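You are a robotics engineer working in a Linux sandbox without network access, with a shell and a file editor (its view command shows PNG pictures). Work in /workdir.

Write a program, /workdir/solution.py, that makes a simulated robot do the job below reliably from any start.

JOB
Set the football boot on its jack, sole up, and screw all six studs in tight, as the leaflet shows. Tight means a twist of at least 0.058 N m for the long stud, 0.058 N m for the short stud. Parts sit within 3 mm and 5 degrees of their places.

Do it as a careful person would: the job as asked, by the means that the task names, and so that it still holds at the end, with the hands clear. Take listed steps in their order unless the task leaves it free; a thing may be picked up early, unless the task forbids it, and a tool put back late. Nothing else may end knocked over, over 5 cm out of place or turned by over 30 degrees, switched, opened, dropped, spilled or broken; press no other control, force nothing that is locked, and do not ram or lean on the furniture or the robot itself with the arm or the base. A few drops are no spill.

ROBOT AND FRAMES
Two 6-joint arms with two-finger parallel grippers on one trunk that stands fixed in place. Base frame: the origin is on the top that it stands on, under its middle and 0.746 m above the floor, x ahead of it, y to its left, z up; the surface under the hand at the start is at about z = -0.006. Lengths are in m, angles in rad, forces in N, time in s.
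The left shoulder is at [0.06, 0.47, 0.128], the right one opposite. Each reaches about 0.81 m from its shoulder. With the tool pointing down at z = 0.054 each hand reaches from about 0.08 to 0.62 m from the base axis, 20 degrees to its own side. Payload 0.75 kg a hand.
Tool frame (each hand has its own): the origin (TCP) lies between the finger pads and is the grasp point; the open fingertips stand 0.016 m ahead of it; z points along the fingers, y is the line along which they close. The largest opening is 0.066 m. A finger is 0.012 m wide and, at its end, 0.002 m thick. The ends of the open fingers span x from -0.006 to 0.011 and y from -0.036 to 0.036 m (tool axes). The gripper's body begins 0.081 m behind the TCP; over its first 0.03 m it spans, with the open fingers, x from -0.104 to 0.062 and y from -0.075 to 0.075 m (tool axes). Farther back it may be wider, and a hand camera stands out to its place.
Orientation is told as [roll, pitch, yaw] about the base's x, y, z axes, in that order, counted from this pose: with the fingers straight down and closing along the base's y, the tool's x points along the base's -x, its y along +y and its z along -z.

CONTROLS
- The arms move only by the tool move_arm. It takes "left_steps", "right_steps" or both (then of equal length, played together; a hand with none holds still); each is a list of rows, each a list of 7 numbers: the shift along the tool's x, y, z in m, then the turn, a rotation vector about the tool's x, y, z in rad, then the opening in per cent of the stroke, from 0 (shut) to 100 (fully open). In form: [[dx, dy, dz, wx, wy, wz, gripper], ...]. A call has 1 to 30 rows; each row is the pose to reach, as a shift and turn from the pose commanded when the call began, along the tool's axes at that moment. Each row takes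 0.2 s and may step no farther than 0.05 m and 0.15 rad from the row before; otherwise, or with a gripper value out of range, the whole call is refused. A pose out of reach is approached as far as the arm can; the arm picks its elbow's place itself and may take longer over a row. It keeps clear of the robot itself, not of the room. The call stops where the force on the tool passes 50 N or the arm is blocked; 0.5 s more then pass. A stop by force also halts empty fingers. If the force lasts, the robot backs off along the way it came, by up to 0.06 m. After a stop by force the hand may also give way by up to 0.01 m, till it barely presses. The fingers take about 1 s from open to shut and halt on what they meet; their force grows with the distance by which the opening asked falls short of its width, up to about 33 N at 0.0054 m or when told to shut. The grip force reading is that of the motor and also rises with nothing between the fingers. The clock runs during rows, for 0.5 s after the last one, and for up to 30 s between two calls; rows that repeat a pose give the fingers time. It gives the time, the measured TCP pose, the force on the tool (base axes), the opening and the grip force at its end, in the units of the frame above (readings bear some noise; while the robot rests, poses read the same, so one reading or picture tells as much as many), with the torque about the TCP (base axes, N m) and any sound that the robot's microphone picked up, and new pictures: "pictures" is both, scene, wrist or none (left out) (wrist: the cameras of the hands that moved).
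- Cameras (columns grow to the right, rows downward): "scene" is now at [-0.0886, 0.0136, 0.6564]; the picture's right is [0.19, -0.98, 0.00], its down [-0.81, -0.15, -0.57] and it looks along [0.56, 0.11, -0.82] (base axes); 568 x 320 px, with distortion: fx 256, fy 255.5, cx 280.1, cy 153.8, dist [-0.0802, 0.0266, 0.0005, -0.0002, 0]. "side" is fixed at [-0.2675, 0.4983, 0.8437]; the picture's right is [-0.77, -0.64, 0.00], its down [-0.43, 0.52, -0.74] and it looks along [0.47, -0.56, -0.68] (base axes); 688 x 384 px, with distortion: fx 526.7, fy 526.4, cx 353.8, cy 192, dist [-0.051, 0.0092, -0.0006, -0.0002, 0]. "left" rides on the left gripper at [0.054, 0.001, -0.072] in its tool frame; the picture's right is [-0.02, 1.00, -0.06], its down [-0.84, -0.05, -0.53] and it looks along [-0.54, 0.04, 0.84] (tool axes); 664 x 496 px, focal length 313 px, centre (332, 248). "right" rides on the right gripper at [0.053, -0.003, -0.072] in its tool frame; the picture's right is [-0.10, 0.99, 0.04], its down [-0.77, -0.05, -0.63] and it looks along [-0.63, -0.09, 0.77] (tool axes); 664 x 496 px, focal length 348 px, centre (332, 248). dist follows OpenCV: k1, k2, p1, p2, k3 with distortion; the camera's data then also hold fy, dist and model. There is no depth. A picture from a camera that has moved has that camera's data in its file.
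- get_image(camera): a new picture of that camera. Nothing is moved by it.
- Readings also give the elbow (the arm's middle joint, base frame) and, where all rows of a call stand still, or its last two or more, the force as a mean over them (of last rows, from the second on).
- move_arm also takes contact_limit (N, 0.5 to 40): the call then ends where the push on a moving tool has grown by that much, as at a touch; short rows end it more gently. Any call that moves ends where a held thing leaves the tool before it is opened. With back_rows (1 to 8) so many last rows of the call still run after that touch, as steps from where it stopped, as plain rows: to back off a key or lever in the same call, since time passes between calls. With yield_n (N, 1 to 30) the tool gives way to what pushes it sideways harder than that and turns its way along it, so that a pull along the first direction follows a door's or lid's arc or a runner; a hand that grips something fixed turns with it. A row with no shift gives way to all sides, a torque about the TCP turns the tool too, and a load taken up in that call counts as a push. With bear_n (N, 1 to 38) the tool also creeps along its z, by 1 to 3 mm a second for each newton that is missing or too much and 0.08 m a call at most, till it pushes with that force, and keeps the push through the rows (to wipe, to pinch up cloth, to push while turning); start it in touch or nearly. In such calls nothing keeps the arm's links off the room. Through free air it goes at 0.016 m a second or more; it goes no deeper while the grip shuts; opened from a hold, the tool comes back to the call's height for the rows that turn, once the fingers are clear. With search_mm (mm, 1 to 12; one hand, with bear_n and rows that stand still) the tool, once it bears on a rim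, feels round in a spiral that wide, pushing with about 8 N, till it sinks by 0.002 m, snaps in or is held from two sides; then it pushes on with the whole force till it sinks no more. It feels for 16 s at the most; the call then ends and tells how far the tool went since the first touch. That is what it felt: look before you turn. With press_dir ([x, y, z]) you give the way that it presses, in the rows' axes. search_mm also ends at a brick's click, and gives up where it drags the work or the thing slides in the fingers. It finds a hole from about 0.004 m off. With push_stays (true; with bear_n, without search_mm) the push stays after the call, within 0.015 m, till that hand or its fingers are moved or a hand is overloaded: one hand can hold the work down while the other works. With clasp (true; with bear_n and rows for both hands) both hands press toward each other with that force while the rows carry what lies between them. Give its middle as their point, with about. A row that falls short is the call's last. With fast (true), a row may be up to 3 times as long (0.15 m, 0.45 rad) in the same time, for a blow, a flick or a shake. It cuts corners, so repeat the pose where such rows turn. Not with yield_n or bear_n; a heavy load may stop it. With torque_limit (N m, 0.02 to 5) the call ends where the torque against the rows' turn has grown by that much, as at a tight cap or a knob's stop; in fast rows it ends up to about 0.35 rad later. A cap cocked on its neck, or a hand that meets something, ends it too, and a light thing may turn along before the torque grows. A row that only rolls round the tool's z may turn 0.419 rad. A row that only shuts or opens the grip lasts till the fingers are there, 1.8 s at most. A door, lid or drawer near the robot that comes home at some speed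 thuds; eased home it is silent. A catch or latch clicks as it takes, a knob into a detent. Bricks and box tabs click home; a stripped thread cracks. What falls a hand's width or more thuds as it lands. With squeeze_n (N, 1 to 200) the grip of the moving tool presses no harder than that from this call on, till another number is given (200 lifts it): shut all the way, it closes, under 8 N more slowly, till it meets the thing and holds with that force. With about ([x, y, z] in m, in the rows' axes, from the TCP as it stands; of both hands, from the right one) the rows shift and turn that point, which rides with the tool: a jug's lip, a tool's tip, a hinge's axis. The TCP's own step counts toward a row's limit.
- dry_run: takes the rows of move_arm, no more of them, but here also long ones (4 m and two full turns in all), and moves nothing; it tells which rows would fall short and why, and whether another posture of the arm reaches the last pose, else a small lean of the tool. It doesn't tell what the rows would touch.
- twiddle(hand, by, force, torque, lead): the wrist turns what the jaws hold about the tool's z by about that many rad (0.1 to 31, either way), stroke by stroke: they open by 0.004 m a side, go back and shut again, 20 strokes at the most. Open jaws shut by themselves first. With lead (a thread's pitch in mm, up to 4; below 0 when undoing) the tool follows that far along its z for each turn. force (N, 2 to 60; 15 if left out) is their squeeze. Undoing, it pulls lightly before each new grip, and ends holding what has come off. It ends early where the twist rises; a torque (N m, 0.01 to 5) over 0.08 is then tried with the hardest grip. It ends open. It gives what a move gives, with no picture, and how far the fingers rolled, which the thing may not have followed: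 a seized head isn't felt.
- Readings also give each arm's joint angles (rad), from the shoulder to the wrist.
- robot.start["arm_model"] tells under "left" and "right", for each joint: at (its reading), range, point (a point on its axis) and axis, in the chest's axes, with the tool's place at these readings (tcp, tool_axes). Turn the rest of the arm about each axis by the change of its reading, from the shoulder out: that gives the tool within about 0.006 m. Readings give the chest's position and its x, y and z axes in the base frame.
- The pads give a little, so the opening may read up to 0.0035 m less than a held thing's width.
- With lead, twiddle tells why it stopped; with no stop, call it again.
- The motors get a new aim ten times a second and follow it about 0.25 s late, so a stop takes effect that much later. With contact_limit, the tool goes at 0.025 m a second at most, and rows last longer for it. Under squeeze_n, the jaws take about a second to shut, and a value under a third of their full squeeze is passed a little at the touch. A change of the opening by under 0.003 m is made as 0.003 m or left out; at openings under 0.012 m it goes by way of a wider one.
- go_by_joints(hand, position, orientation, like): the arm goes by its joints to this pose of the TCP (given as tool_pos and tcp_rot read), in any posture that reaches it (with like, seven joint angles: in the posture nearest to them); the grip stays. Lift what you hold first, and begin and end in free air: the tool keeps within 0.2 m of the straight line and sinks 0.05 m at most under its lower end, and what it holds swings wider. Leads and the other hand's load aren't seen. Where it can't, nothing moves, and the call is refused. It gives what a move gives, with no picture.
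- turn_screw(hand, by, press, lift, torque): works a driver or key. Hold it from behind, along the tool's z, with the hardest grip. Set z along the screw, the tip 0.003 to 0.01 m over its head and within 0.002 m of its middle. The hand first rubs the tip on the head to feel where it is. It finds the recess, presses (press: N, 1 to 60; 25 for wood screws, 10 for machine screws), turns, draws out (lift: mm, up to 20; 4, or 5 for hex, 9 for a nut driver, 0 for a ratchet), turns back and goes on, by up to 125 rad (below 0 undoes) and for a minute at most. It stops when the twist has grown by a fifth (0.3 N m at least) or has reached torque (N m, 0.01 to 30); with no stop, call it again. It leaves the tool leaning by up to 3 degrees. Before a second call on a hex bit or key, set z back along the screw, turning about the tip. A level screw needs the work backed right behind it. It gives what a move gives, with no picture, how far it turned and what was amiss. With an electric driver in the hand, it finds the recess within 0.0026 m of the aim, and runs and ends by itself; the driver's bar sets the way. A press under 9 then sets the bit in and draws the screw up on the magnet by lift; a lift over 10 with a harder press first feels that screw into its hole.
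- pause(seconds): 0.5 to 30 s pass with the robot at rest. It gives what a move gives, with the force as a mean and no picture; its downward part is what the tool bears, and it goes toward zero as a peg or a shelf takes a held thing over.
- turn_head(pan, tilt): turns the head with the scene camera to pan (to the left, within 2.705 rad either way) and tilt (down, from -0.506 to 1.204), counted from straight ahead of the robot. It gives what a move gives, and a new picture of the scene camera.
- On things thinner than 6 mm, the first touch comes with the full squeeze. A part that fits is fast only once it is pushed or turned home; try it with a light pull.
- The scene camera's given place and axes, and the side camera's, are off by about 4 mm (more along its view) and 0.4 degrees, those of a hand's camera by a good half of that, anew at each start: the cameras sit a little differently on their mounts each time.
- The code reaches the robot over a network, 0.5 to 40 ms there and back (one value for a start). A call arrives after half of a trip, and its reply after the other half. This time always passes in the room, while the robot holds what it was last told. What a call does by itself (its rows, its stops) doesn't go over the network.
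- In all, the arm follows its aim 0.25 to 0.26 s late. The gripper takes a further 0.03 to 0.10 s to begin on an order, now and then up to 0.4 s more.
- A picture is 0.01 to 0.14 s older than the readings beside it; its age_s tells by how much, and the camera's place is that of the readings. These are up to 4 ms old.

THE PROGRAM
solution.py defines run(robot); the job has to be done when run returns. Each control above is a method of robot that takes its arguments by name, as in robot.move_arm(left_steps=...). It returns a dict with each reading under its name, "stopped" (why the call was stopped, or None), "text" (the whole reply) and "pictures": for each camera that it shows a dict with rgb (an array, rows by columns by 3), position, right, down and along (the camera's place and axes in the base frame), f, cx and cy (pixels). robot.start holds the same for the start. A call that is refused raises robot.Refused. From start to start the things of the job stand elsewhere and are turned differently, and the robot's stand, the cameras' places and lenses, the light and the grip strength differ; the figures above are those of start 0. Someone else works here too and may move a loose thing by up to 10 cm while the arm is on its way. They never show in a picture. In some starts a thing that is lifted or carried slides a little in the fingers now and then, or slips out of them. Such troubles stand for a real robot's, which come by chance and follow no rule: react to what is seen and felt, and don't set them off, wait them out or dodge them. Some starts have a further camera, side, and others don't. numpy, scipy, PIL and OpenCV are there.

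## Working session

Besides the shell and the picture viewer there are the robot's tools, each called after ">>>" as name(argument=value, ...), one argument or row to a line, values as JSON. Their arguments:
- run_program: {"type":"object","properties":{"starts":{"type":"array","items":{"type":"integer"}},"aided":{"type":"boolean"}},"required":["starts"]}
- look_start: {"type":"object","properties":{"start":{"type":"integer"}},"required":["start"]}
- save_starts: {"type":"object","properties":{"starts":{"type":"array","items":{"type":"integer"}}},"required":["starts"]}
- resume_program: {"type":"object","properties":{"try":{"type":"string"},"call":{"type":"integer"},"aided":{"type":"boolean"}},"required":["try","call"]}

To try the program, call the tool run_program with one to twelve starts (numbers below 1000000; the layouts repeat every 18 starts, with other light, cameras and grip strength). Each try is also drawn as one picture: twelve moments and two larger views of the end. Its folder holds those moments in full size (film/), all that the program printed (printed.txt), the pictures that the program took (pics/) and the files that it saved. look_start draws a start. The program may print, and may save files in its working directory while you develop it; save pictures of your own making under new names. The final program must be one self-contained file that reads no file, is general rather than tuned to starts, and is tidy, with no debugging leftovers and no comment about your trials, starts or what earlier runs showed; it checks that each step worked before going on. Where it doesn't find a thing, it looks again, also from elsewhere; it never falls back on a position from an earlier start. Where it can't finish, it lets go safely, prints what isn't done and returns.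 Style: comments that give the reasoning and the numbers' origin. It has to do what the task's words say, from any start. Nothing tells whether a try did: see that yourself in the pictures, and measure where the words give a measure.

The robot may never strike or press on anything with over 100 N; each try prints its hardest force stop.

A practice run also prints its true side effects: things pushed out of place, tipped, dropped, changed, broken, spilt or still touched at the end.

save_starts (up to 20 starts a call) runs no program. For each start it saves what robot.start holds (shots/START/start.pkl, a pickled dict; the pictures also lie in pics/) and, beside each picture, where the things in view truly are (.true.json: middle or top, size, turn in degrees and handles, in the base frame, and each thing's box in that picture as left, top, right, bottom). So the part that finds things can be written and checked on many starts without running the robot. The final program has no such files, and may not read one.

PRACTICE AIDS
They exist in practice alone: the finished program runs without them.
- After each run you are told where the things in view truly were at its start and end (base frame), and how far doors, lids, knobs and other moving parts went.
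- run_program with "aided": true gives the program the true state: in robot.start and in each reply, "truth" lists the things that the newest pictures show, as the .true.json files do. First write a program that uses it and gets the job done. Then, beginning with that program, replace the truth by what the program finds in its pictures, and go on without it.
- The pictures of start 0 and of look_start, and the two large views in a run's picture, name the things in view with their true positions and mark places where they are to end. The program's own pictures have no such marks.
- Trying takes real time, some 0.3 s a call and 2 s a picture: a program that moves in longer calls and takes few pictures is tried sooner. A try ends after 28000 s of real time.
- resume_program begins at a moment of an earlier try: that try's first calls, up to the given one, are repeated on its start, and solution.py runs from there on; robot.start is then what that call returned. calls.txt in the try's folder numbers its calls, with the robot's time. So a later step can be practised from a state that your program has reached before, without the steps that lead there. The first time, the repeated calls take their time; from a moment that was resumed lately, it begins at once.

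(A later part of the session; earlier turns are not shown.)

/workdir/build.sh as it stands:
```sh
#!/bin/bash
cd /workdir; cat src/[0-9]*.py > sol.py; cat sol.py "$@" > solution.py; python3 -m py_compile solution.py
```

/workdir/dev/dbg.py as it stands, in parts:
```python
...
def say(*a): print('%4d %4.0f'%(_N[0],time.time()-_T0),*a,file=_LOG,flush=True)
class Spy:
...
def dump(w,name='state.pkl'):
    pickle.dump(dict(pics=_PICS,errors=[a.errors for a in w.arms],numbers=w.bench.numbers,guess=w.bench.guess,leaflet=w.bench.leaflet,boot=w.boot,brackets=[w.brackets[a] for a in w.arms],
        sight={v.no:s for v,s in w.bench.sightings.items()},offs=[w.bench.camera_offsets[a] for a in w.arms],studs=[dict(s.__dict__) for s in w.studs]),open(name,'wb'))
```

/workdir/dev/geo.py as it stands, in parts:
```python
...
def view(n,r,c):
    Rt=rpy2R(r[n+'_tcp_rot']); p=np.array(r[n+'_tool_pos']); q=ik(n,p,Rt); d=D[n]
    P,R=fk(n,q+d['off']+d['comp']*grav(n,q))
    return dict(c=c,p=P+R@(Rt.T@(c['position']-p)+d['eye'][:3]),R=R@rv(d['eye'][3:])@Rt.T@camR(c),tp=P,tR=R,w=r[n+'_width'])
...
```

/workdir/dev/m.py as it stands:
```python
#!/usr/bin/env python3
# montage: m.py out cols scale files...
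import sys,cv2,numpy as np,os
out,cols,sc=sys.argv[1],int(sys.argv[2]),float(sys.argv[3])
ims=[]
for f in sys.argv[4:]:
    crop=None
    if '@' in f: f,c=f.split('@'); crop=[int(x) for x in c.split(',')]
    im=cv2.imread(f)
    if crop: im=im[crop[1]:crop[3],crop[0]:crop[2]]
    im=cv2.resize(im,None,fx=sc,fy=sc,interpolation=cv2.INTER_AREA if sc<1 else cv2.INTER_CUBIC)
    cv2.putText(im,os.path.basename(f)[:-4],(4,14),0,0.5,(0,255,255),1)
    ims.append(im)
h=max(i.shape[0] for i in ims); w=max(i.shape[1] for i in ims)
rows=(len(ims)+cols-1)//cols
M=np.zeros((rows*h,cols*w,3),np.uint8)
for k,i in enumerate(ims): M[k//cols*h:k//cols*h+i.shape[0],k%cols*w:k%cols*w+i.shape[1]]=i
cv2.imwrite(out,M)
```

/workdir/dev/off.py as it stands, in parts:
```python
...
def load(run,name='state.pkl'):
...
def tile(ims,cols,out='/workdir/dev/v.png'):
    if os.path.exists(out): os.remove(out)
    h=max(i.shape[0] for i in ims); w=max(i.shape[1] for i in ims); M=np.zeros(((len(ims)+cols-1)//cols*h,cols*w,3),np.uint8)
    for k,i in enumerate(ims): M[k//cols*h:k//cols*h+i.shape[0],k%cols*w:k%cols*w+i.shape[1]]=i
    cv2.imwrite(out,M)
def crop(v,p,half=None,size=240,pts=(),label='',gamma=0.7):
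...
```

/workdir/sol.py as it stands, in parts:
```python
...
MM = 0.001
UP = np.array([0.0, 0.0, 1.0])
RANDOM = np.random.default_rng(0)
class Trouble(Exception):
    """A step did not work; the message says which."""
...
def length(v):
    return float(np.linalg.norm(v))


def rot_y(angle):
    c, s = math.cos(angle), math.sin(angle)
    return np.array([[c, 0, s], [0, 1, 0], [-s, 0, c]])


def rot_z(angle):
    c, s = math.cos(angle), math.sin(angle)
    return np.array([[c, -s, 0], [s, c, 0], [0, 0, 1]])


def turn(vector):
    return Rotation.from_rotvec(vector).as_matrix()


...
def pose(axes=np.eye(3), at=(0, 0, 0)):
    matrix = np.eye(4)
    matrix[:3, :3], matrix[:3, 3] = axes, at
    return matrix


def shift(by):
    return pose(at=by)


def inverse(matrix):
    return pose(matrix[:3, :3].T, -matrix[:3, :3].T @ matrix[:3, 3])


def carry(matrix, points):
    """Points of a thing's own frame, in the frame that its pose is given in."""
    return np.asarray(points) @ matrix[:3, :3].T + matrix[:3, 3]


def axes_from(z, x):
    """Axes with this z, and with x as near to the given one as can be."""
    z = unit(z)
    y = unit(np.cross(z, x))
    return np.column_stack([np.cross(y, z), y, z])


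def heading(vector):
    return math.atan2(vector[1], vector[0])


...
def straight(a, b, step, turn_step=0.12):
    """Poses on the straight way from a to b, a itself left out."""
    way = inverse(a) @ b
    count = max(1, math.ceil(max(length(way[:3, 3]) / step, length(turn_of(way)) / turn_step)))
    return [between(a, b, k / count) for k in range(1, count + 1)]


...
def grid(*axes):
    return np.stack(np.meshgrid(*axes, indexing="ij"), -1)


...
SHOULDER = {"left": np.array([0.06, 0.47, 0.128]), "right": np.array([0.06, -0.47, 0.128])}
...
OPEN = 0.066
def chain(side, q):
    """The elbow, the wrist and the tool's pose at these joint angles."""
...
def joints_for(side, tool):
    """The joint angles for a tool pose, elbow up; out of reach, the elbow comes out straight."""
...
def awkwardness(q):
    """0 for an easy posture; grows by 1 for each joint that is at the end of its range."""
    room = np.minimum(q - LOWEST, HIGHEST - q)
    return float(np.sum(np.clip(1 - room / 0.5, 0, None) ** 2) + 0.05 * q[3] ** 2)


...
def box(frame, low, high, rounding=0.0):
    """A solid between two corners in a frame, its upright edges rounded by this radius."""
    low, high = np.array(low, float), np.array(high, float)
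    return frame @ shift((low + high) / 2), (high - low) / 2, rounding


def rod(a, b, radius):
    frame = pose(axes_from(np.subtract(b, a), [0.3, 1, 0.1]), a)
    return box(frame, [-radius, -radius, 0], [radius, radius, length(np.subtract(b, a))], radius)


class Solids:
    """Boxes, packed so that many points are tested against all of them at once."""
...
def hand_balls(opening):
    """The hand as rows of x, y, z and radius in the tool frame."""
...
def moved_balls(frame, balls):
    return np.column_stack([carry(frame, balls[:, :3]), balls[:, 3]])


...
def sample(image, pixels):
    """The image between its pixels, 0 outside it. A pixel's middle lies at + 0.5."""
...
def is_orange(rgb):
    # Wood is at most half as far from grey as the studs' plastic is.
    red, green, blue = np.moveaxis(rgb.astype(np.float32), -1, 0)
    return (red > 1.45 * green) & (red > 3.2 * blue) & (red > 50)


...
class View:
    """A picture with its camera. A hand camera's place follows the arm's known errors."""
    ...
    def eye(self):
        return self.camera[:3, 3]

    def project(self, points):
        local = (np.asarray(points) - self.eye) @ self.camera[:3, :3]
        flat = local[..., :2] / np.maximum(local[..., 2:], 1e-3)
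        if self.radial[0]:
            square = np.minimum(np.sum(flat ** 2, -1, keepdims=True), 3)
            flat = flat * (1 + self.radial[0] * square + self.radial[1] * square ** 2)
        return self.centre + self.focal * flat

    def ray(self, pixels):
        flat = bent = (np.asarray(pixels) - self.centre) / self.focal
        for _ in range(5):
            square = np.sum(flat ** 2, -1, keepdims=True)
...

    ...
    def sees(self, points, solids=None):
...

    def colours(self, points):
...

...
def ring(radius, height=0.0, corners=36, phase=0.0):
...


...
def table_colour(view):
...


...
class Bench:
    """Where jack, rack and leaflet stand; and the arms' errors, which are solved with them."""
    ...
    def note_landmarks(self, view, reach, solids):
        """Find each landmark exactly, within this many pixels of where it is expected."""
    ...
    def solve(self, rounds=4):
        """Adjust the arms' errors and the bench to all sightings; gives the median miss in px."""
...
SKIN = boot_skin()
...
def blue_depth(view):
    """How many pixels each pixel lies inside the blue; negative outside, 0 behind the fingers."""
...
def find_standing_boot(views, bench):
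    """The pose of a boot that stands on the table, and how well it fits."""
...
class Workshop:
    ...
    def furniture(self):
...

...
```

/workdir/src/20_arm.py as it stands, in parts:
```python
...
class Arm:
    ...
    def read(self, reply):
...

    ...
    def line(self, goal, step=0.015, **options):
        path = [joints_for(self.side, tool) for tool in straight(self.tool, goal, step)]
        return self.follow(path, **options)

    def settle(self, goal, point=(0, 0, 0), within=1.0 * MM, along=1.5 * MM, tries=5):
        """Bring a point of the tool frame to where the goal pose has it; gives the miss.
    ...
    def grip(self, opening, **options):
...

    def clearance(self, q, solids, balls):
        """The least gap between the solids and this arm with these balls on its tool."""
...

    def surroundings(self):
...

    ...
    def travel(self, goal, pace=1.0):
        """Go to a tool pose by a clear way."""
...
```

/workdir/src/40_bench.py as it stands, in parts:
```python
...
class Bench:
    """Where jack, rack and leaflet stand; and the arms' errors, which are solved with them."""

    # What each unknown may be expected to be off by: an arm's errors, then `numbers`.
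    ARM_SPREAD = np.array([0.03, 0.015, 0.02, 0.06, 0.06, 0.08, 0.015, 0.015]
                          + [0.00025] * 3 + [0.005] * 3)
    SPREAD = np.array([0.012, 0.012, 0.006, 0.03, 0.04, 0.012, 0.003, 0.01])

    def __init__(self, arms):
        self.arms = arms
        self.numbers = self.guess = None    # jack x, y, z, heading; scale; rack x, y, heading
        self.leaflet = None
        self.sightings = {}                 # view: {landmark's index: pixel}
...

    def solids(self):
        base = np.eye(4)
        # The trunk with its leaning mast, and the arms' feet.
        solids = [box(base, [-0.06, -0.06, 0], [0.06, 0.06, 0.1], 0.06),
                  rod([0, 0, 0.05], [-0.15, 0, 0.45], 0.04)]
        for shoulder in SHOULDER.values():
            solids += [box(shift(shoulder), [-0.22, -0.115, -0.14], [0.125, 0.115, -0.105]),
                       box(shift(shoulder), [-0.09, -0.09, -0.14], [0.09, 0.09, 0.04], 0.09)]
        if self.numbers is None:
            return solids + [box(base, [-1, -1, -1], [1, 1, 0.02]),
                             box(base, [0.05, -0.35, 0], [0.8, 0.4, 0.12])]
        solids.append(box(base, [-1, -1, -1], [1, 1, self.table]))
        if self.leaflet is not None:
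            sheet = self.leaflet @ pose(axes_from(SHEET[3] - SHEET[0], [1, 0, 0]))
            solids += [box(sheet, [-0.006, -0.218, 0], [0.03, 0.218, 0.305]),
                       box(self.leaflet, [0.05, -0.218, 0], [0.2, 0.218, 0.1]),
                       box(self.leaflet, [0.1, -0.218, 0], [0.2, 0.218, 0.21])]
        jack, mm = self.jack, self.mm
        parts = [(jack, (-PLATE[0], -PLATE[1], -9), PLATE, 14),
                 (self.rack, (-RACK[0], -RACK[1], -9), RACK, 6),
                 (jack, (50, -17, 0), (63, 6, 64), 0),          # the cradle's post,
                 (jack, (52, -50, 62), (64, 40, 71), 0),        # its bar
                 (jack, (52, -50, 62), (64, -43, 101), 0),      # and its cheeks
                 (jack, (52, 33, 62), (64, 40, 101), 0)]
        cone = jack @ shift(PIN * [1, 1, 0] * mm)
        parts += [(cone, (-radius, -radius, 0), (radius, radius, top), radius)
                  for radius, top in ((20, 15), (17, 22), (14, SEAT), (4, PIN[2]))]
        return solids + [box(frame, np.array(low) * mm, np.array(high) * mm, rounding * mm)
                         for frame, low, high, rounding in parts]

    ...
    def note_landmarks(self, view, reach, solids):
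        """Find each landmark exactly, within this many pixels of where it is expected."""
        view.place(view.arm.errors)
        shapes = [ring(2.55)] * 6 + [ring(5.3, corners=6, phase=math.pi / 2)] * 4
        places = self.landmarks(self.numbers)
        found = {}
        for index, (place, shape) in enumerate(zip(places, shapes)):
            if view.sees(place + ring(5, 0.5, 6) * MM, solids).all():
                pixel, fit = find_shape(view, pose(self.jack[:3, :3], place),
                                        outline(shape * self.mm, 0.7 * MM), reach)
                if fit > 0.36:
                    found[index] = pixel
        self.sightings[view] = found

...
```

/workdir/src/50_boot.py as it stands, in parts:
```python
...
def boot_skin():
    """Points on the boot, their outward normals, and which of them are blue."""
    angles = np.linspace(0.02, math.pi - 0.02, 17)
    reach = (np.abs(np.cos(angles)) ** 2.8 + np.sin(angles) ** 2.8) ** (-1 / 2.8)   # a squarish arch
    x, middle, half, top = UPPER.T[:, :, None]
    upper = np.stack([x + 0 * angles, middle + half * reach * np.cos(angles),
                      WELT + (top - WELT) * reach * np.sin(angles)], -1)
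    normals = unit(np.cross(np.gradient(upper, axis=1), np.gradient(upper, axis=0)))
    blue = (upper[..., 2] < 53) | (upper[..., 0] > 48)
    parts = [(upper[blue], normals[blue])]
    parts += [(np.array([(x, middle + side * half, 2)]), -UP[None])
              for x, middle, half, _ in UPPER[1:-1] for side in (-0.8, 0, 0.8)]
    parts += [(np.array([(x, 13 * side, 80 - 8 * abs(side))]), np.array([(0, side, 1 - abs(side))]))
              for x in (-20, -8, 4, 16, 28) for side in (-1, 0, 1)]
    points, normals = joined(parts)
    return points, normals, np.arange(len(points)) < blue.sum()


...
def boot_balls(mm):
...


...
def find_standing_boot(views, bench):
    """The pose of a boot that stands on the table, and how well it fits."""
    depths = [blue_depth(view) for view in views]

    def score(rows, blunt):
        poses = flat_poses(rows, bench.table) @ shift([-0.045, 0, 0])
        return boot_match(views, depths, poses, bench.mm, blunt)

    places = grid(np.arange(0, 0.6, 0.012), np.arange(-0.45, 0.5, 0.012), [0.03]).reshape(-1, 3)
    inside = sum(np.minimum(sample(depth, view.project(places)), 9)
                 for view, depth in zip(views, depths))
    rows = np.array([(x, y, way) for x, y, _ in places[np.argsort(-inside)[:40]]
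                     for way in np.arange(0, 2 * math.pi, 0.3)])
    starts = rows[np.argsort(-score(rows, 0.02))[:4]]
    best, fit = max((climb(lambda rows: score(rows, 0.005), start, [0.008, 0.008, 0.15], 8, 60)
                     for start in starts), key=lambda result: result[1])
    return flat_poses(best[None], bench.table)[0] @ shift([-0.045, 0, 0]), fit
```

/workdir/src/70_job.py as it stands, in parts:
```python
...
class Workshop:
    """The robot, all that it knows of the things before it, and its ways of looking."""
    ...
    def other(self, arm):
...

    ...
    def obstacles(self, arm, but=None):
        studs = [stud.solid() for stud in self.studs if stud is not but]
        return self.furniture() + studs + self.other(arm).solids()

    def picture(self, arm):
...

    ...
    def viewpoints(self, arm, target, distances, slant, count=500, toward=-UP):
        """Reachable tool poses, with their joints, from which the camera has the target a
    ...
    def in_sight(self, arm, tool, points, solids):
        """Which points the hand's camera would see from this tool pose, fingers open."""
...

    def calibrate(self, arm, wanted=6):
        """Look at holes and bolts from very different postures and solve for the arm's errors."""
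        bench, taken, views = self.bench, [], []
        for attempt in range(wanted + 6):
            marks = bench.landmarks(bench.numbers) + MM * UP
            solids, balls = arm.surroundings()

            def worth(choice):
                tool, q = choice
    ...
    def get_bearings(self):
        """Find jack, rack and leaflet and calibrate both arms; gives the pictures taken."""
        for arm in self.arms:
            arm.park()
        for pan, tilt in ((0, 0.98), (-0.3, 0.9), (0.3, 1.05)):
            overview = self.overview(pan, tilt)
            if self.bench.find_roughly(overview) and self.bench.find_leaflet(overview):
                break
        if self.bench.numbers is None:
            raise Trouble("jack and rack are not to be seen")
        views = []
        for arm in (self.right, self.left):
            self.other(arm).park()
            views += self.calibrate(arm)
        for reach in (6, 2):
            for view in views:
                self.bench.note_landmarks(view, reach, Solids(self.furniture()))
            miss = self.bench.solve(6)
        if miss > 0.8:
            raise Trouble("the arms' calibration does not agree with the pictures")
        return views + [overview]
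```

```bash
cd /workdir && cat > /tmp/a.py <<'EOF'
import sys,json,time; sys.path.insert(0,'/workdir/dev')
from off import *
ims=[]
for s in (11,13,6,1,5):
    st=pickle.load(open(f'/workdir/shots/{s}/start.pkl','rb'))
    v=View(st['pictures']['scene']); v.no=s; b=Bench([]); b.numbers=np.array([.27,0,-.005,-1.5,.98,.19,0,0])
    P,fit=find_standing_boot([v],b); c=carry(P,[.045,0,.03]); ims.append(crop(v,c,50,300,[carry(P,SKIN[0][SKIN[2]]*b.mm)],gamma=1)); print(s,table_colour(v),v.colours(carry(P,np.array([[.11,0,.035],[.125,0,.03],[.02,.025,.04],[.02,-.025,.04]]))).tolist())
    v.rgb=np.dstack([(blue_depth(v)>0)*255]*3).astype(np.uint8); ims.append(crop(v,c,50,300,[carry(P,SKIN[0][SKIN[2]]*b.mm)]))
tile(ims,4)
EOF
python3 /tmp/a.py
cat > /tmp/b.py <<'EOF'
import sys,json,time; sys.path.insert(0,'/workdir/dev')
from off import *
def check(w,V):
    T={tuple(t['centre']) for v in V for t in v.truth if 'short' in t['name']}; out=[]
    for arm in w.arms:
        E=[]
        for c in T:
            A=0;b=0;n=0
            for v in V[3:]:
                if v.arm is not arm or not v.sees(c+ring(12,0,6)*MM,Solids(w.furniture())).all(): continue
                k,lab,st,ce=cv2.connectedComponentsWithStats(is_orange(v.rgb).astype(np.uint8)); d=np.linalg.norm(ce[1:]+.5-v.project(c),axis=1)+1e3*(st[1:,4]<60)
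                if len(d) and d.min()<20: r=v.ray(ce[1+d.argmin()]+.5); M=np.eye(3)-np.outer(r,r); A=A+M; b=b+M@v.eye; n+=1
            if n>=3: E.append((np.linalg.solve(A,b)-c)*1e3)
        out.append(np.mean(E,0) if E else None)
    return out
for r in ('007_start0','007_start3','007_start5'):
  for flex,thr,rack in ((.015,.36,.01),(.015,.22,.01),(.004,.22,.01),(.001,.22,.01),(.004,.22,.001)):
    w,V,S=load(r); b=w.bench; Bench.ARM_SPREAD[6:8]=flex; Bench.SPREAD[6:]=[.3*rack,rack]
    fs=find_shape
    sol.find_shape=lambda *a:(lambda p,f:(p,f+.36-thr))(*fs(*a))
    for it in range(2):
        for v in V[3:]: b.note_landmarks(v,2,Solids(w.furniture()))
        m=b.solve(6)
    print(r,flex,thr,rack,'%.3f'%m,check(w,V),b.numbers*1e3,w.left.errors[6:8]*1e3,w.right.errors[6:8]*1e3)
EOF
python3 /tmp/b.py
```

```text
11 [154. 175. 138.] [[97, 150, 209], [107, 156, 213], [25, 78, 144], [123, 143, 107]]
13 [ 99. 124. 101.] [[84, 129, 207], [101, 141, 214], [34, 55, 85], [64, 88, 95]]
6 [113. 134. 126.] [[89, 119, 203], [85, 115, 202], [24, 48, 109], [94, 115, 107]]
1 [160. 177. 165.] [[78, 144, 243], [84, 149, 248], [10, 87, 208], [117, 139, 119]]
5 [109. 140. 116.] [[72, 143, 255], [72, 139, 255], [25, 78, 193], [152, 192, 116]]
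007_start0 0.015 0.36 0.01 0.158 [array([-4.4 ,  0.3 ,  0.89]), array([-4.45, -0.22,  0.64])] [  262.65   -13.01    -5.41 -1321.52   997.12   190.54     1.27     5.86] [-21.97 -12.17] [ 5.47 -6.48]
007_start0 0.015 0.22 0.01 0.160 [array([-3.79,  0.02,  0.28]), array([-3.84, -0.47, -0.  ])] [  262.97   -13.26    -6.09 -1319.4    997.65   190.67     1.2      3.69] [-24.63 -16.33] [ 3.2  -4.55]
007_start0 0.004 0.22 0.01 0.178 [array([-4.67,  0.77,  0.51]), array([-4.68,  0.25,  0.14])] [  261.91   -12.39    -5.94 -1318.05   998.25   190.81     1.18     4.03] [-9.21 -2.9 ] [ 1.97 -0.87]
007_start0 0.001 0.22 0.01 0.184 [array([-4.87,  1.05,  0.5 ]), array([-4.87,  0.55,  0.1 ])] [  261.65   -12.02    -5.98 -1317.57   998.65   190.9      1.18     4.24] [-0.79 -0.2 ] [ 0.16 -0.06]
007_start0 0.004 0.22 0.001 0.183 [array([-4.57,  0.73,  0.6 ]), array([-4.54,  0.22,  0.19])] [  262.14   -12.43    -5.88 -1314.95   998.38   190.8      0.47     0.41] [-9.49 -2.87] [ 1.76 -0.89]
007_start3 0.015 0.36 0.01 0.131 [array([ 0.1 , -1.28,  0.19]), array([ 0.19, -1.8 , -0.18])] [  267.73   -96.14    -3.69 -1815.62   957.92   189.68     0.7     -0.15] [ 18.94 -10.19] [4.96 1.77]
007_start3 0.015 0.22 0.01 0.124 [array([-0.14, -1.3 ,  0.21]), array([ 0.1 , -1.83, -0.12])] [  267.43   -96.17    -3.65 -1816.     957.69   189.58     0.86    -0.21] [ 18.36 -10.42] [8.07 1.21]
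007_start3 0.004 0.22 0.01 0.128 [array([ 0.21, -1.45,  0.22]), array([ 0.52, -1.95, -0.2 ])] [  267.92   -96.35    -3.65 -1816.52   957.89   189.62     0.81    -0.04] [ 2.04 -0.27] [1.4  0.36]
007_start3 0.001 0.22 0.01 0.125 [array([ 0.26, -1.45,  0.25]), array([ 0.59, -1.98, -0.18])] [  267.97   -96.36    -3.64 -1816.41   957.88   189.65     0.8     -0.26] [ 0.14 -0.  ] [0.1  0.02]
007_start3 0.004 0.22 0.001 0.138 [array([ 0.12, -1.41,  0.23]), array([ 0.41, -1.91, -0.16])] [  267.87   -96.33    -3.64 -1815.18   957.82   189.61     0.53    -0.59] [ 2.14 -0.23] [1.47 0.25]
007_start5 0.015 0.36 0.01 0.136 [array([ 6.  ,  0.27, -2.07]), array([ 6.2 ,  0.64, -2.36])] [  231.12    75.42    -0.69 -1398.13  1013.91   190.       0.64    -1.78] [ -1.23 -10.92] [16.35  9.37]
007_start5 0.015 0.22 0.01 0.185 [array([ 6.41,  0.48, -1.68]), array([ 6.86,  1.08, -1.69])] [  231.44    75.57    -0.31 -1396.89  1014.54   189.98     0.47    -4.89] [-1.17 -9.9 ] [12.74  5.  ]
007_start5 0.004 0.22 0.01 0.175 [array([ 7.01,  0.78, -0.95]), array([ 7.37,  1.63, -1.93])] [  231.91    76.05    -0.39 -1396.43  1015.27   190.1      0.47    -5.1 ] [-1.43 -2.4 ] [5.4  0.29]
007_start5 0.001 0.22 0.01 0.179 [array([ 7.39,  1.06, -1.04]), array([ 7.79,  2.  , -2.2 ])] [  232.29    76.37    -0.54 -1396.35  1015.81   190.19     0.48    -5.01] [-0.15 -0.22] [ 0.58 -0.05]
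007_start5 0.004 0.22 0.001 0.179 [array([ 6.69,  0.81, -0.71]), array([ 6.94,  1.54, -1.71])] [  231.66    76.07    -0.16 -1397.4   1014.84   190.04     0.58    -1.62] [-1.06 -1.85] [ 5.89 -0.02]
```

View /workdir/dev/v.png

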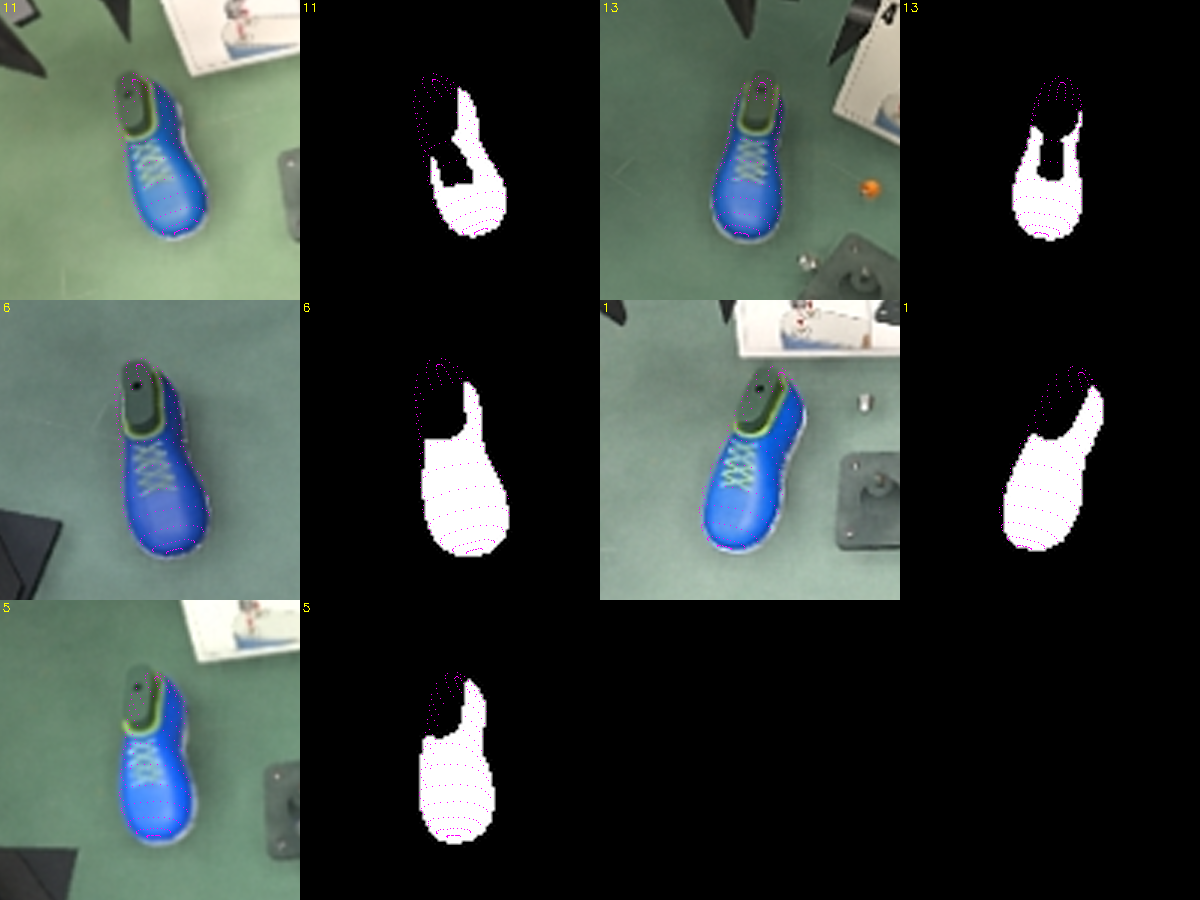

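```bash
cd /workdir && python3 - <<'EOF'
import re
def sub(f,a,b,n=1):
    s=open(f).read(); assert s.count(a)>=1,(f,a); open(f,'w').write(s.replace(a,b) if n==0 else s.replace(a,b,n))
sub('src/50_boot.py','''    blue = (upper[..., 2] < 53) | (upper[..., 0] > 48)
''','''    laces = (x > 45) & (x < 100) & (np.abs(upper[..., 1] - middle) < 19)
    blue = (upper[..., 2] < 50) & ~laces
''')
sub('src/40_bench.py','0.08, 0.015, 0.015]','0.08, 0.005, 0.005]')
sub('src/40_bench.py','if fit > 0.36:','if fit > (0.36 if reach > 2 else 0.25):')
sub('src/20_arm.py','''    def solids(self):
        """This arm as an obstacle to the other."""
        elbow, wrist, tool = chain(self.side, self.q)
        half = self.width / 2
        return [rod(SHOULDER[self.side], elbow, 0.05), rod(elbow, wrist, 0.045),''','''    def solids(self, q):
        """This arm and its load as an obstacle to the other."""
        elbow, wrist, tool = chain(self.side, q)
        half, load = self.width / 2, self.load[:, :3]
        return [rod(SHOULDER[self.side], elbow, 0.05), rod(elbow, wrist, 0.045),
                box(tool, load.min(0, initial=0), load.max(0, initial=0)),''')
sub('src/70_job.py','''        return self.furniture() + studs + self.other(arm).solids()
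''','''        other = self.other(arm)
        return self.furniture() + studs + other.solids(other.q)
''')
sub('src/70_job.py','''            raise Trouble("jack and rack are not to be seen")
''','''            raise Trouble("jack and rack are not to be seen")
        self.boot = find_standing_boot([overview], self.bench)[0]
''')
sub('src/70_job.py','''    def calibrate(self''','''    def look_at(self, arm, points, distances, slant, toward=-UP, near=None):
        """A picture of these points from a clear viewpoint, with joints near the given ones."""
        solids, balls = arm.surroundings()
        near = arm.q if near is None else near
        hiding = Solids(self.bench.solids() + self.other(arm).solids(self.other(arm).q)[:2])

        def cost(choice):
            tool, q = choice
            unseen = 1 - self.in_sight(arm, tool, points, hiding).mean()
            return 10 * unseen + length(q - near) + awkwardness(q)

        choices = self.viewpoints(arm, points.mean(0), distances, slant, 800, toward)
        for tool, q in sorted(choices, key=cost):
            if arm.clearance(q, solids, balls) > arm.margin:
                arm.travel(tool)
                return self.picture(arm)
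        raise Trouble(f"the {arm.side} hand has nowhere to look from")

    def calibrate(self''')
EOF
cat >> dev/dbg.py <<'EOF'
import copy,io,shutil,os
class _P(pickle.Pickler):
    def persistent_id(s,o):
        if isinstance(o,Spy): return 'robot'
        if isinstance(o,type) and o.__name__ in globals() and globals()[o.__name__] is o and o.__module__==View.__module__: return 'class '+o.__name__
def save(w,tag=''):
    """checkpoint of the whole Workshop, to resume from this call"""
    keep=w.bench.sightings; w.bench.sightings={}
    with open('cp%d.pkl'%_N[0],'wb') as f: _P(f).dump(w)
    w.bench.sightings=keep; say('checkpoint',_N[0],tag); dump(w)
def restore(robot,run,call):
    spy=Spy(robot)
    class U(pickle.Unpickler):
        def persistent_load(s,i): return spy if i=='robot' else globals()[i[6:]]
    w=U(open('/workdir/runs/%s/cp%d.pkl'%(run,call),'rb')).load(); _N[0]=call
    for a in w.arms:
        old=a.q_read; a.read(robot.start); say('restored',a.side,(a.q_read-old)*1e3)
    return w
def told(a): r=a.reply; s=a.side; return 'w%.1f g%.0f F%s T%s %s'%(a.width*1e3,r[s+'_grip_force'],np.round(r[s+'_wrist_force'],1),np.round(r[s+'_wrist_torque'],2),r['stopped'] or '')
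def tboot():
    t=[t for t in TRUTH[0] or [] if 'boot' in t['name']]; return t and (t[0]['centre'],t[0]['yaw'],t[0]['tilt'])
EOF
cat > dev/e6.py <<'EOF'
def boot_grip(x,z,tilt,flip,mm): return pose(rot_y(tilt)@rot_z(flip),np.array([x,0,z])*mm)@shift([0,0,-.016])
def run(robot):
    w=Workshop(Spy(robot)); L,R=w.arms; b=w.bench
    try:
        views=w.get_bearings(); mm=b.mm; save(w)
        pts=carry(w.boot,np.array([(-45,0,60),(0,0,80),(140,0,10),(90,40,10),(90,-30,10)])*mm)
        vs=[w.look_at(L,pts,(.25,.33),.3)]
        w.boot,fit=find_standing_boot(vs,b); say('boot',fit,carry(w.boot,np.array([47.3,5.5,40])*mm)*1e3,np.degrees(heading(w.boot[:3,0])),tboot())
        grips=[boot_grip(22,66,math.pi,f,mm) for f in (0,math.pi)]
        g=min(grips,key=lambda g:awkwardness(joints_for('left',w.boot@g))); tool=w.boot@g; say('q',joints_for('left',tool))
        L.travel(tool@shift([0,0,-.05])); vs.append(w.picture(L))
        w.boot,fit=find_standing_boot(vs,b); say('boot',fit,carry(w.boot,np.array([47.3,5.5,40])*mm)*1e3,np.degrees(heading(w.boot[:3,0])),tboot())
        tool=w.boot@g
        L.line(tool); say('miss',(tool-L.tool)[:3,3]*1e3); say('settle',L.settle(tool,within=2*MM,along=1.5*MM)*1e3); w.picture(L); save(w,'at last')
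        L.grip(0); say(told(L)); w.picture(L)
        held=inverse(L.tool)@w.boot; L.load=moved_balls(held,boot_balls(mm)); w.boot=None
        L.line(shift([0,0,.05])@L.tool); say(told(L)); w.picture(L); say(carry(L.tool@held,np.array([47.3,5.5,40])*mm)*1e3,tboot())
        take=boot_grip(20,35,0,0,mm); S=Solids(w.furniture()); C=[]
        for _ in range(4000):
            z=rot_z(RANDOM.uniform(0,math.pi))[:,0]; B=pose(axes_from(z,np.cross(RANDOM.choice([-1,1])*UP,z)),RANDOM.uniform([.1,-.1,.1],[.35,.25,.3]))
            qs=[joints_for('left',B@inverse(held)),joints_for('left',B@inverse(held)@shift([0,0,-.05])),joints_for('right',B@take),joints_for('right',B@take@shift([0,0,-.12]))]
            if all(map(in_range,qs)): C.append((sum(map(awkwardness,qs))+8*B[2,3],B,qs))
        C.sort(key=lambda c:c[0]); say(len(C))
        for c,B,qs in C:
            if min(L.clearance(qs[0],S,L.surroundings()[1]),L.clearance(qs[1],S,hand_balls(OPEN)),R.clearance(qs[2],S,hand_balls(OPEN)),R.clearance(qs[3],S,hand_balls(OPEN)))>.03: break
        say(c,B,qs)
        L.travel(B@inverse(held),.7); say(told(L)); w.picture(L); B=L.tool@held; say(carry(B,np.array([47.3,5.5,40])*mm)*1e3,tboot())
        w.held=held; save(w,'meeting')
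        for d,t in (([0,0,-.15],[0,0,0]),([.06,0,-.1],[0,-.3,0]),([-.06,0,-.13],[0,.6,0]),([0,0,-.12],[0,0,0])):
            R.travel(B@take@pose(turn(t),d)); w.picture(R)
        save(w,'facing')
    except Exception: say(traceback.format_exc())
    dump(w)
EOF
./build.sh dev/dbg.py dev/e6.py
```

```text
(no output)
```

>>> run_program(
  starts=[0,3],
  aided=true,
)

```text
start 0: the program ran to its end; ended at 163 s after 59 calls; force stops 0; side effects: boot is still touched; picture: runs/008_start0/film.png
truly, at the start (base frame, m): football boot middle [0.278, 0.18, 0.034], turned -162.0 degrees; long stud middle [0.246, -0.271, 0.002], turned -180.0 degrees; long stud middle [0.353, -0.266, 0.002], turned 103.0 degrees; short stud middle [0.303, 0.022, 0.011], turned 146.0 degrees; short stud middle [0.208, -0.091, 0.002], turned 4.0 degrees; short stud middle [0.258, -0.304, 0.002], turned -148.0 degrees; short stud middle [0.328, -0.309, 0.002], turned -128.0 degrees; leaflet middle [0.494, -0.037, 0.127], turned -77.0 degrees
truly, at the end (base frame, m): football boot middle [0.176, 0.058, 0.148], turned 147.0 degrees; long stud middle [0.246, -0.271, 0.002], turned -180.0 degrees; long stud middle [0.353, -0.266, 0.002], turned 103.0 degrees; short stud middle [0.303, 0.022, 0.011], turned 146.0 degrees; short stud middle [0.208, -0.091, 0.002], turned 4.0 degrees; short stud middle [0.258, -0.304, 0.002], turned -148.0 degrees; short stud middle [0.328, -0.309, 0.002], turned -128.0 degrees; leaflet middle [0.494, -0.037, 0.127], turned -77.0 degrees

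start 3: the program ran to its end; ended at 114 s after 41 calls; force stops 0; side effects: none; picture: runs/008_start3/film.png
truly, at the start (base frame, m): football boot middle [0.241, 0.068, 0.035], turned -172.0 degrees; long stud middle [0.208, -0.017, 0.004], turned 18.0 degrees; long stud middle [0.294, -0.23, 0.004], turned 125.0 degrees; short stud middle [0.348, -0.079, 0.004], turned -94.0 degrees; short stud middle [0.35, -0.211, 0.004], turned -153.0 degrees; short stud middle [0.343, -0.126, 0.004], turned -113.0 degrees; short stud middle [0.125, -0.242, 0.004], turned 139.0 degrees
truly, at the end (base frame, m): football boot middle [0.241, 0.068, 0.035], turned -172.0 degrees; long stud middle [0.208, -0.017, 0.004], turned 18.0 degrees; long stud middle [0.294, -0.23, 0.004], turned 125.0 degrees; short stud middle [0.348, -0.079, 0.004], turned -94.0 degrees; short stud middle [0.35, -0.211, 0.004], turned -153.0 degrees; short stud middle [0.343, -0.126, 0.004], turned -113.0 degrees; short stud middle [0.125, -0.242, 0.004], turned 139.0 degrees; leaflet middle [0.551, -0.174, 0.129], turned -99.0 degrees
```

```bash
cd /workdir && cat runs/008_start0/log.txt runs/008_start3/log.txt; rm -f dev/v.png; dev/m.py dev/v.png 4 0.6 runs/008_start0/v01[5-9].png runs/008_start0/v02*.png runs/008_start3/v01[5-9].png
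```

```text
  33   59 checkpoint 33 
  35   61 boot 0.6898084579264369 [274.46 183.16  32.39] -161.28176233057332 ([0.278, 0.18, 0.034], -162.0, 180)
  35   61 q [-0.86  0.13  1.94 -0.    1.07  1.96]
  37   63 boot 0.13470523371787443 [273.52 182.32  32.39] -161.11197694818296 ([0.278, 0.18, 0.034], -162.0, 180)
  38   63 miss [-0.84 -0.04 -1.51]
  39   64 settle [0.59 0.25 0.05]
  40   64 checkpoint 40 at last
  41   65 w25.5 g33 F[ 1.4 -0.2 -0.1] T[-0.04 -0.01  0.12] 
  43   67 w25.5 g33 F[ 0.7  0.1 -9. ] T[-0.11 -0.12  0.08] 
  44   68 [270.99 185.24  77.25] ([0.275, 0.184, 0.079], -162.0, 179)
  44   69 1710
  44   69 2.0442072729706244 [[-0.83  0.    0.56  0.18]
 [ 0.56 -0.    0.83  0.  ]
 [ 0.    1.    0.    0.15]
 [ 0.    0.    0.    1.  ]] [array([-0.71,  0.36,  2.14, -1.67,  1.5 , -2.2 ]), array([-0.56,  0.36,  2.14, -1.55,  1.59, -2.2 ]), array([ 1.55,  0.34,  2.17, -2.47,  1.06, -1.94]), array([ 1.83,  0.16,  2.52, -2.23,  1.27, -1.93])]
  47   84 w25.5 g33 F[ 0.4 -0.4  0.2] T[ 0.25 -0.37  0.01] 
  48   85 [171.34  58.81 148.01] ([0.176, 0.058, 0.148], 147.0, 91)
  48   85 checkpoint 48 meeting
  59  119 checkpoint 59 facing
  34   59 checkpoint 34 
  36   61 boot 0.1824876491244191 [168.72  56.97  35.3 ] 8.839470958656102 ([0.241, 0.068, 0.035], -172.0, 180)
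  36   61 q [-1.37  0.33  1.64  0.    1.17 -1.52]
  39   65 boot 0.4747522980993265 [245.64  67.1   35.3 ] -172.90988828564664 ([0.241, 0.068, 0.035], -172.0, 180)
  40   67    ! move_arm ['left hand out of reach, approached as far as the arm can: row 15 (row 15: joint 6 at its end (1 is at the shoulder); short by 0.002 m and 0.087 rad)']
  40   67 miss [ 53.28  12.32 -22.21]
  40   67 Traceback (most recent call last):
  File "solution.py", line 1195, in run
    L.line(tool); say('miss',(tool-L.tool)[:3,3]*1e3); say('settle',L.settle(tool,within=2*MM,along=1.5*MM)*1e3); w.picture(L); save(w,'at last')
                                                                    ~~~~~~~~^^^^^^^^^^^^^^^^^^^^^^^^^^^^^^^
  File "solution.py", line 339, in settle
    self.line(goal)
    ~~~~~~~~~^^^^^^
  File "solution.py", line 326, in line
    return self.follow(path, **options)
           ~~~~~~~~~~~^^^^^^^^^^^^^^^^^
  File "solution.py", line 316, in follow
    stopped = self.send(commands + commands[-1:], **options)
  File "solution.py", line 298, in send
    self.read(self.robot.move_arm(**{self.side + "_steps": rows}, **options))
              ~~~~~~~~~~~~~~~~~~~^^^^^^^^^^^^^^^^^^^^^^^^^^^^^^^^^^^^^^^^^^^
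  File "solution.py", line 1144, in f
    r=getattr(s.r,n)(**k); _N[0]+=1
           ~~~~~~~~~~~~^^
Refused: row 1 steps farther than a row can; nothing moved
```

View /workdir/dev/v.png

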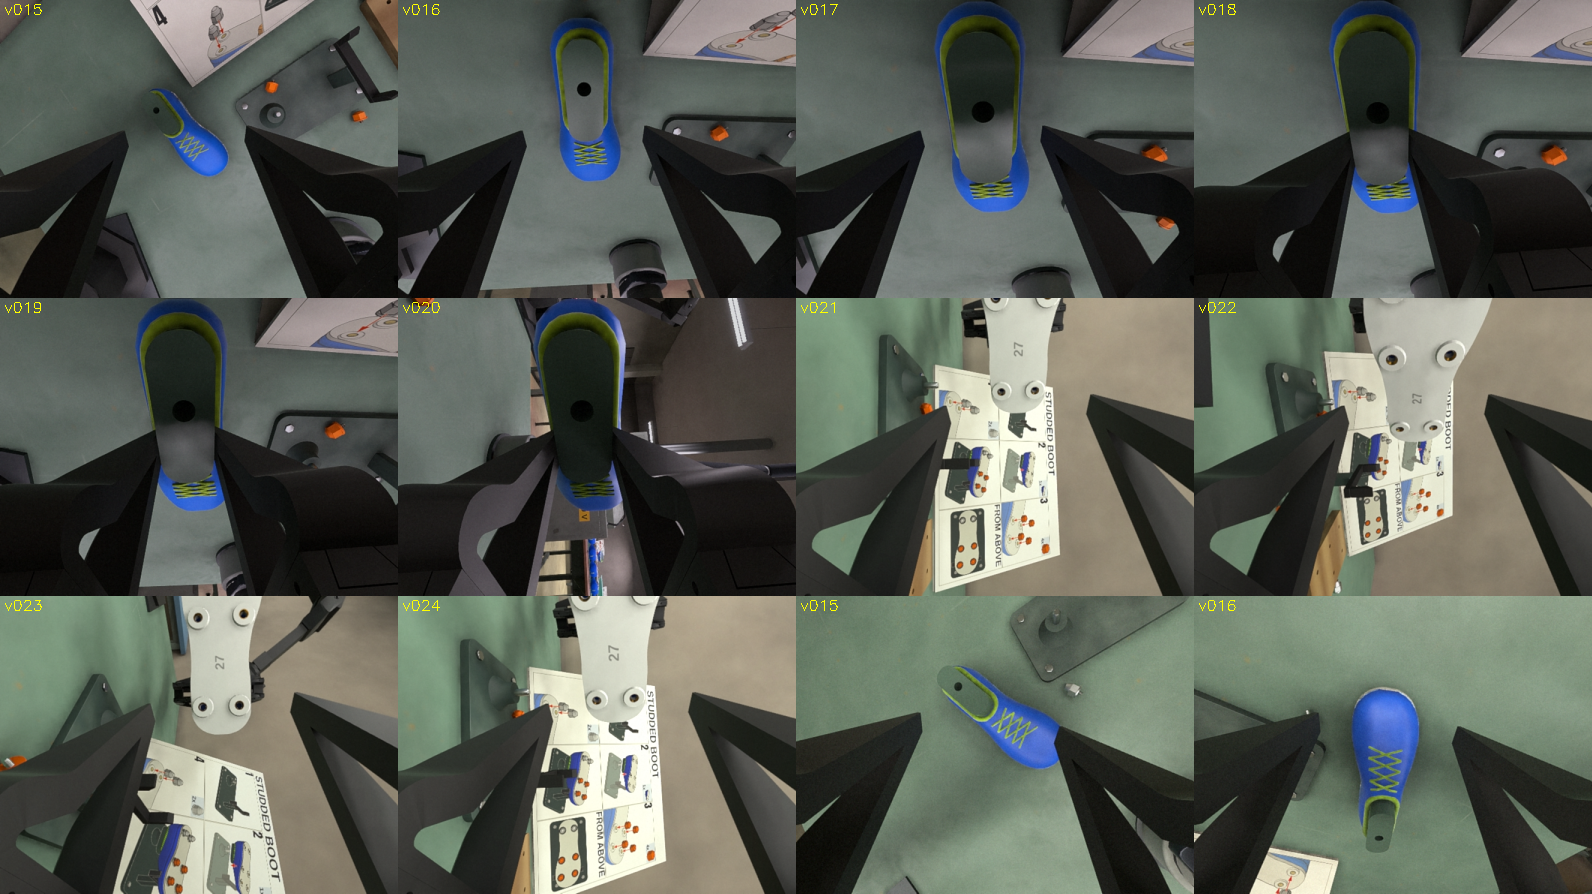

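```bash
cd /workdir && cat > dev/ed.py <<'EOF'
def sub(f,a,b,n=1):
    f='/workdir/'+f; s=open(f).read(); assert s.count(a)>=1,(f,a)
    assert n==0 or s.count(a)==1,('many',f,a); open(f,'w').write(s.replace(a,b))
def app(f,t): open('/workdir/'+f,'a').write(t)
def cut(f,a,b,new):
    """replace from the start of a up to (not including) b"""
    f='/workdir/'+f; s=open(f).read(); i=s.index(a); j=s.index(b,i+1) if b else len(s); open(f,'w').write(s[:i]+new+s[j:])
EOF
cd dev && python3 - <<'EOF'
from ed import *
cut('src/50_boot.py','    places = grid(np.arange(0, 0.6','    best, fit = max(','''    places = grid(np.arange(0, 0.6, 0.015), np.arange(-0.45, 0.5, 0.015), [0.03]).reshape(-1, 3)
    inside = np.max([sample(depth, view.project(places)) for view, depth in zip(views, depths)], 0)
    # The middle of the toe cap, 60 mm ahead of the boot's own, is blue from wherever it is seen.
    rows = np.array([(x - 0.06 * math.cos(way), y - 0.06 * math.sin(way), way)
                     for x, y, _ in places[np.argsort(-inside)[:80]]
                     for way in np.arange(0, 2 * math.pi, 0.2)])
    starts = rows[np.argsort(-score(rows, 0.02))[:6]]
''')
sub('src/20_arm.py','''        path = [joints_for(self.side, tool) for tool in straight(self.tool, goal, step)]
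''','''        path = [joints_for(self.side, tool) for tool in straight(self.tool, goal, step)]
        if np.abs(np.diff([self.q] + path, axis=0)).max() > 0.5:
            raise Trouble(f"the {self.side} arm cannot go straight from here")
''')
EOF
cd .. && cat > dev/e7.py <<'EOF'
def run(robot):
    w=restore(robot,'008_start0',59); L,R=w.arms; b=w.bench; mm=b.mm
    try:
        B=L.tool@w.held; pts=carry(B,np.array([(-30,0,0),(125,0,0),(90,30,0),(90,-20,0)])*mm)
        for t,d in (([0,0,1],.15),([.5,0,1],.16),([-.5,0,1],.16),([0,-.5,1],.15),([0,.3,1],.15),([0,-2,1],.18),([0,-9,1],.2)):
            try: w.look_at(R,pts,(d,d+.03),.15,B[:3,:3]@t)
            except Trouble as e: say(e)
        w.picture(L); say(tboot())
    except Exception: say(traceback.format_exc())
    w.boot=B; dump(w)
EOF
./build.sh dev/dbg.py dev/e7.py; tail -12 runs/008_start0/calls.txt
```

```text
48 126.6 s get_image
49 133.2 s move_arm
50 137.0 s move_arm
51 137.0 s get_image
52 138.5 s move_arm
53 138.5 s get_image
54 145.2 s move_arm
55 150.5 s move_arm
56 150.5 s get_image
57 157.1 s move_arm
58 162.8 s move_arm
59 162.8 s get_image
```

>>> resume_program(
  try="008_start0",
  call=59,
  aided=true,
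)

```text
start 0: the program ran to its end; ended at 209 s after 18 calls; force stops 0; side effects: boot is still touched; picture: runs/009_start0/film.png
truly, at the start (base frame, m): football boot middle [0.278, 0.18, 0.034], turned -162.0 degrees; long stud middle [0.246, -0.271, 0.002], turned -180.0 degrees; long stud middle [0.353, -0.266, 0.002], turned 103.0 degrees; short stud middle [0.303, 0.022, 0.011], turned 146.0 degrees; short stud middle [0.208, -0.091, 0.002], turned 4.0 degrees; short stud middle [0.258, -0.304, 0.002], turned -148.0 degrees; short stud middle [0.328, -0.309, 0.002], turned -128.0 degrees; leaflet middle [0.494, -0.037, 0.127], turned -77.0 degrees
truly, at the end (base frame, m): football boot middle [0.176, 0.058, 0.147], turned 147.0 degrees; long stud middle [0.246, -0.271, 0.002], turned -180.0 degrees; long stud middle [0.353, -0.266, 0.002], turned 103.0 degrees; short stud middle [0.303, 0.022, 0.011], turned 146.0 degrees; short stud middle [0.208, -0.091, 0.002], turned 4.0 degrees; short stud middle [0.258, -0.304, 0.002], turned -148.0 degrees; short stud middle [0.328, -0.309, 0.002], turned -128.0 degrees; leaflet middle [0.494, -0.037, 0.127], turned -77.0 degrees
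```

```bash
cd /workdir && cat runs/009_start0/log.txt; head -3 runs/009_start0/calls.txt; tail -2 runs/009_start0/calls.txt; rm -f dev/v.png; dev/m.py dev/v.png 3 0.8 runs/009_start0/v0*.png
```

```text
  59  101 restored left [1.04 0.19 0.19 0.79 0.67 0.3 ]
  59  101 restored right [-0.38  1.25  0.04 -0.84  1.64  1.19]
  77  146 ([0.176, 0.058, 0.147], 147.0, 91)
1 1.6 s move_arm
2 3.3 s move_arm
3 4.4 s turn_head
76 208.6 s get_image
77 208.7 s get_image
```

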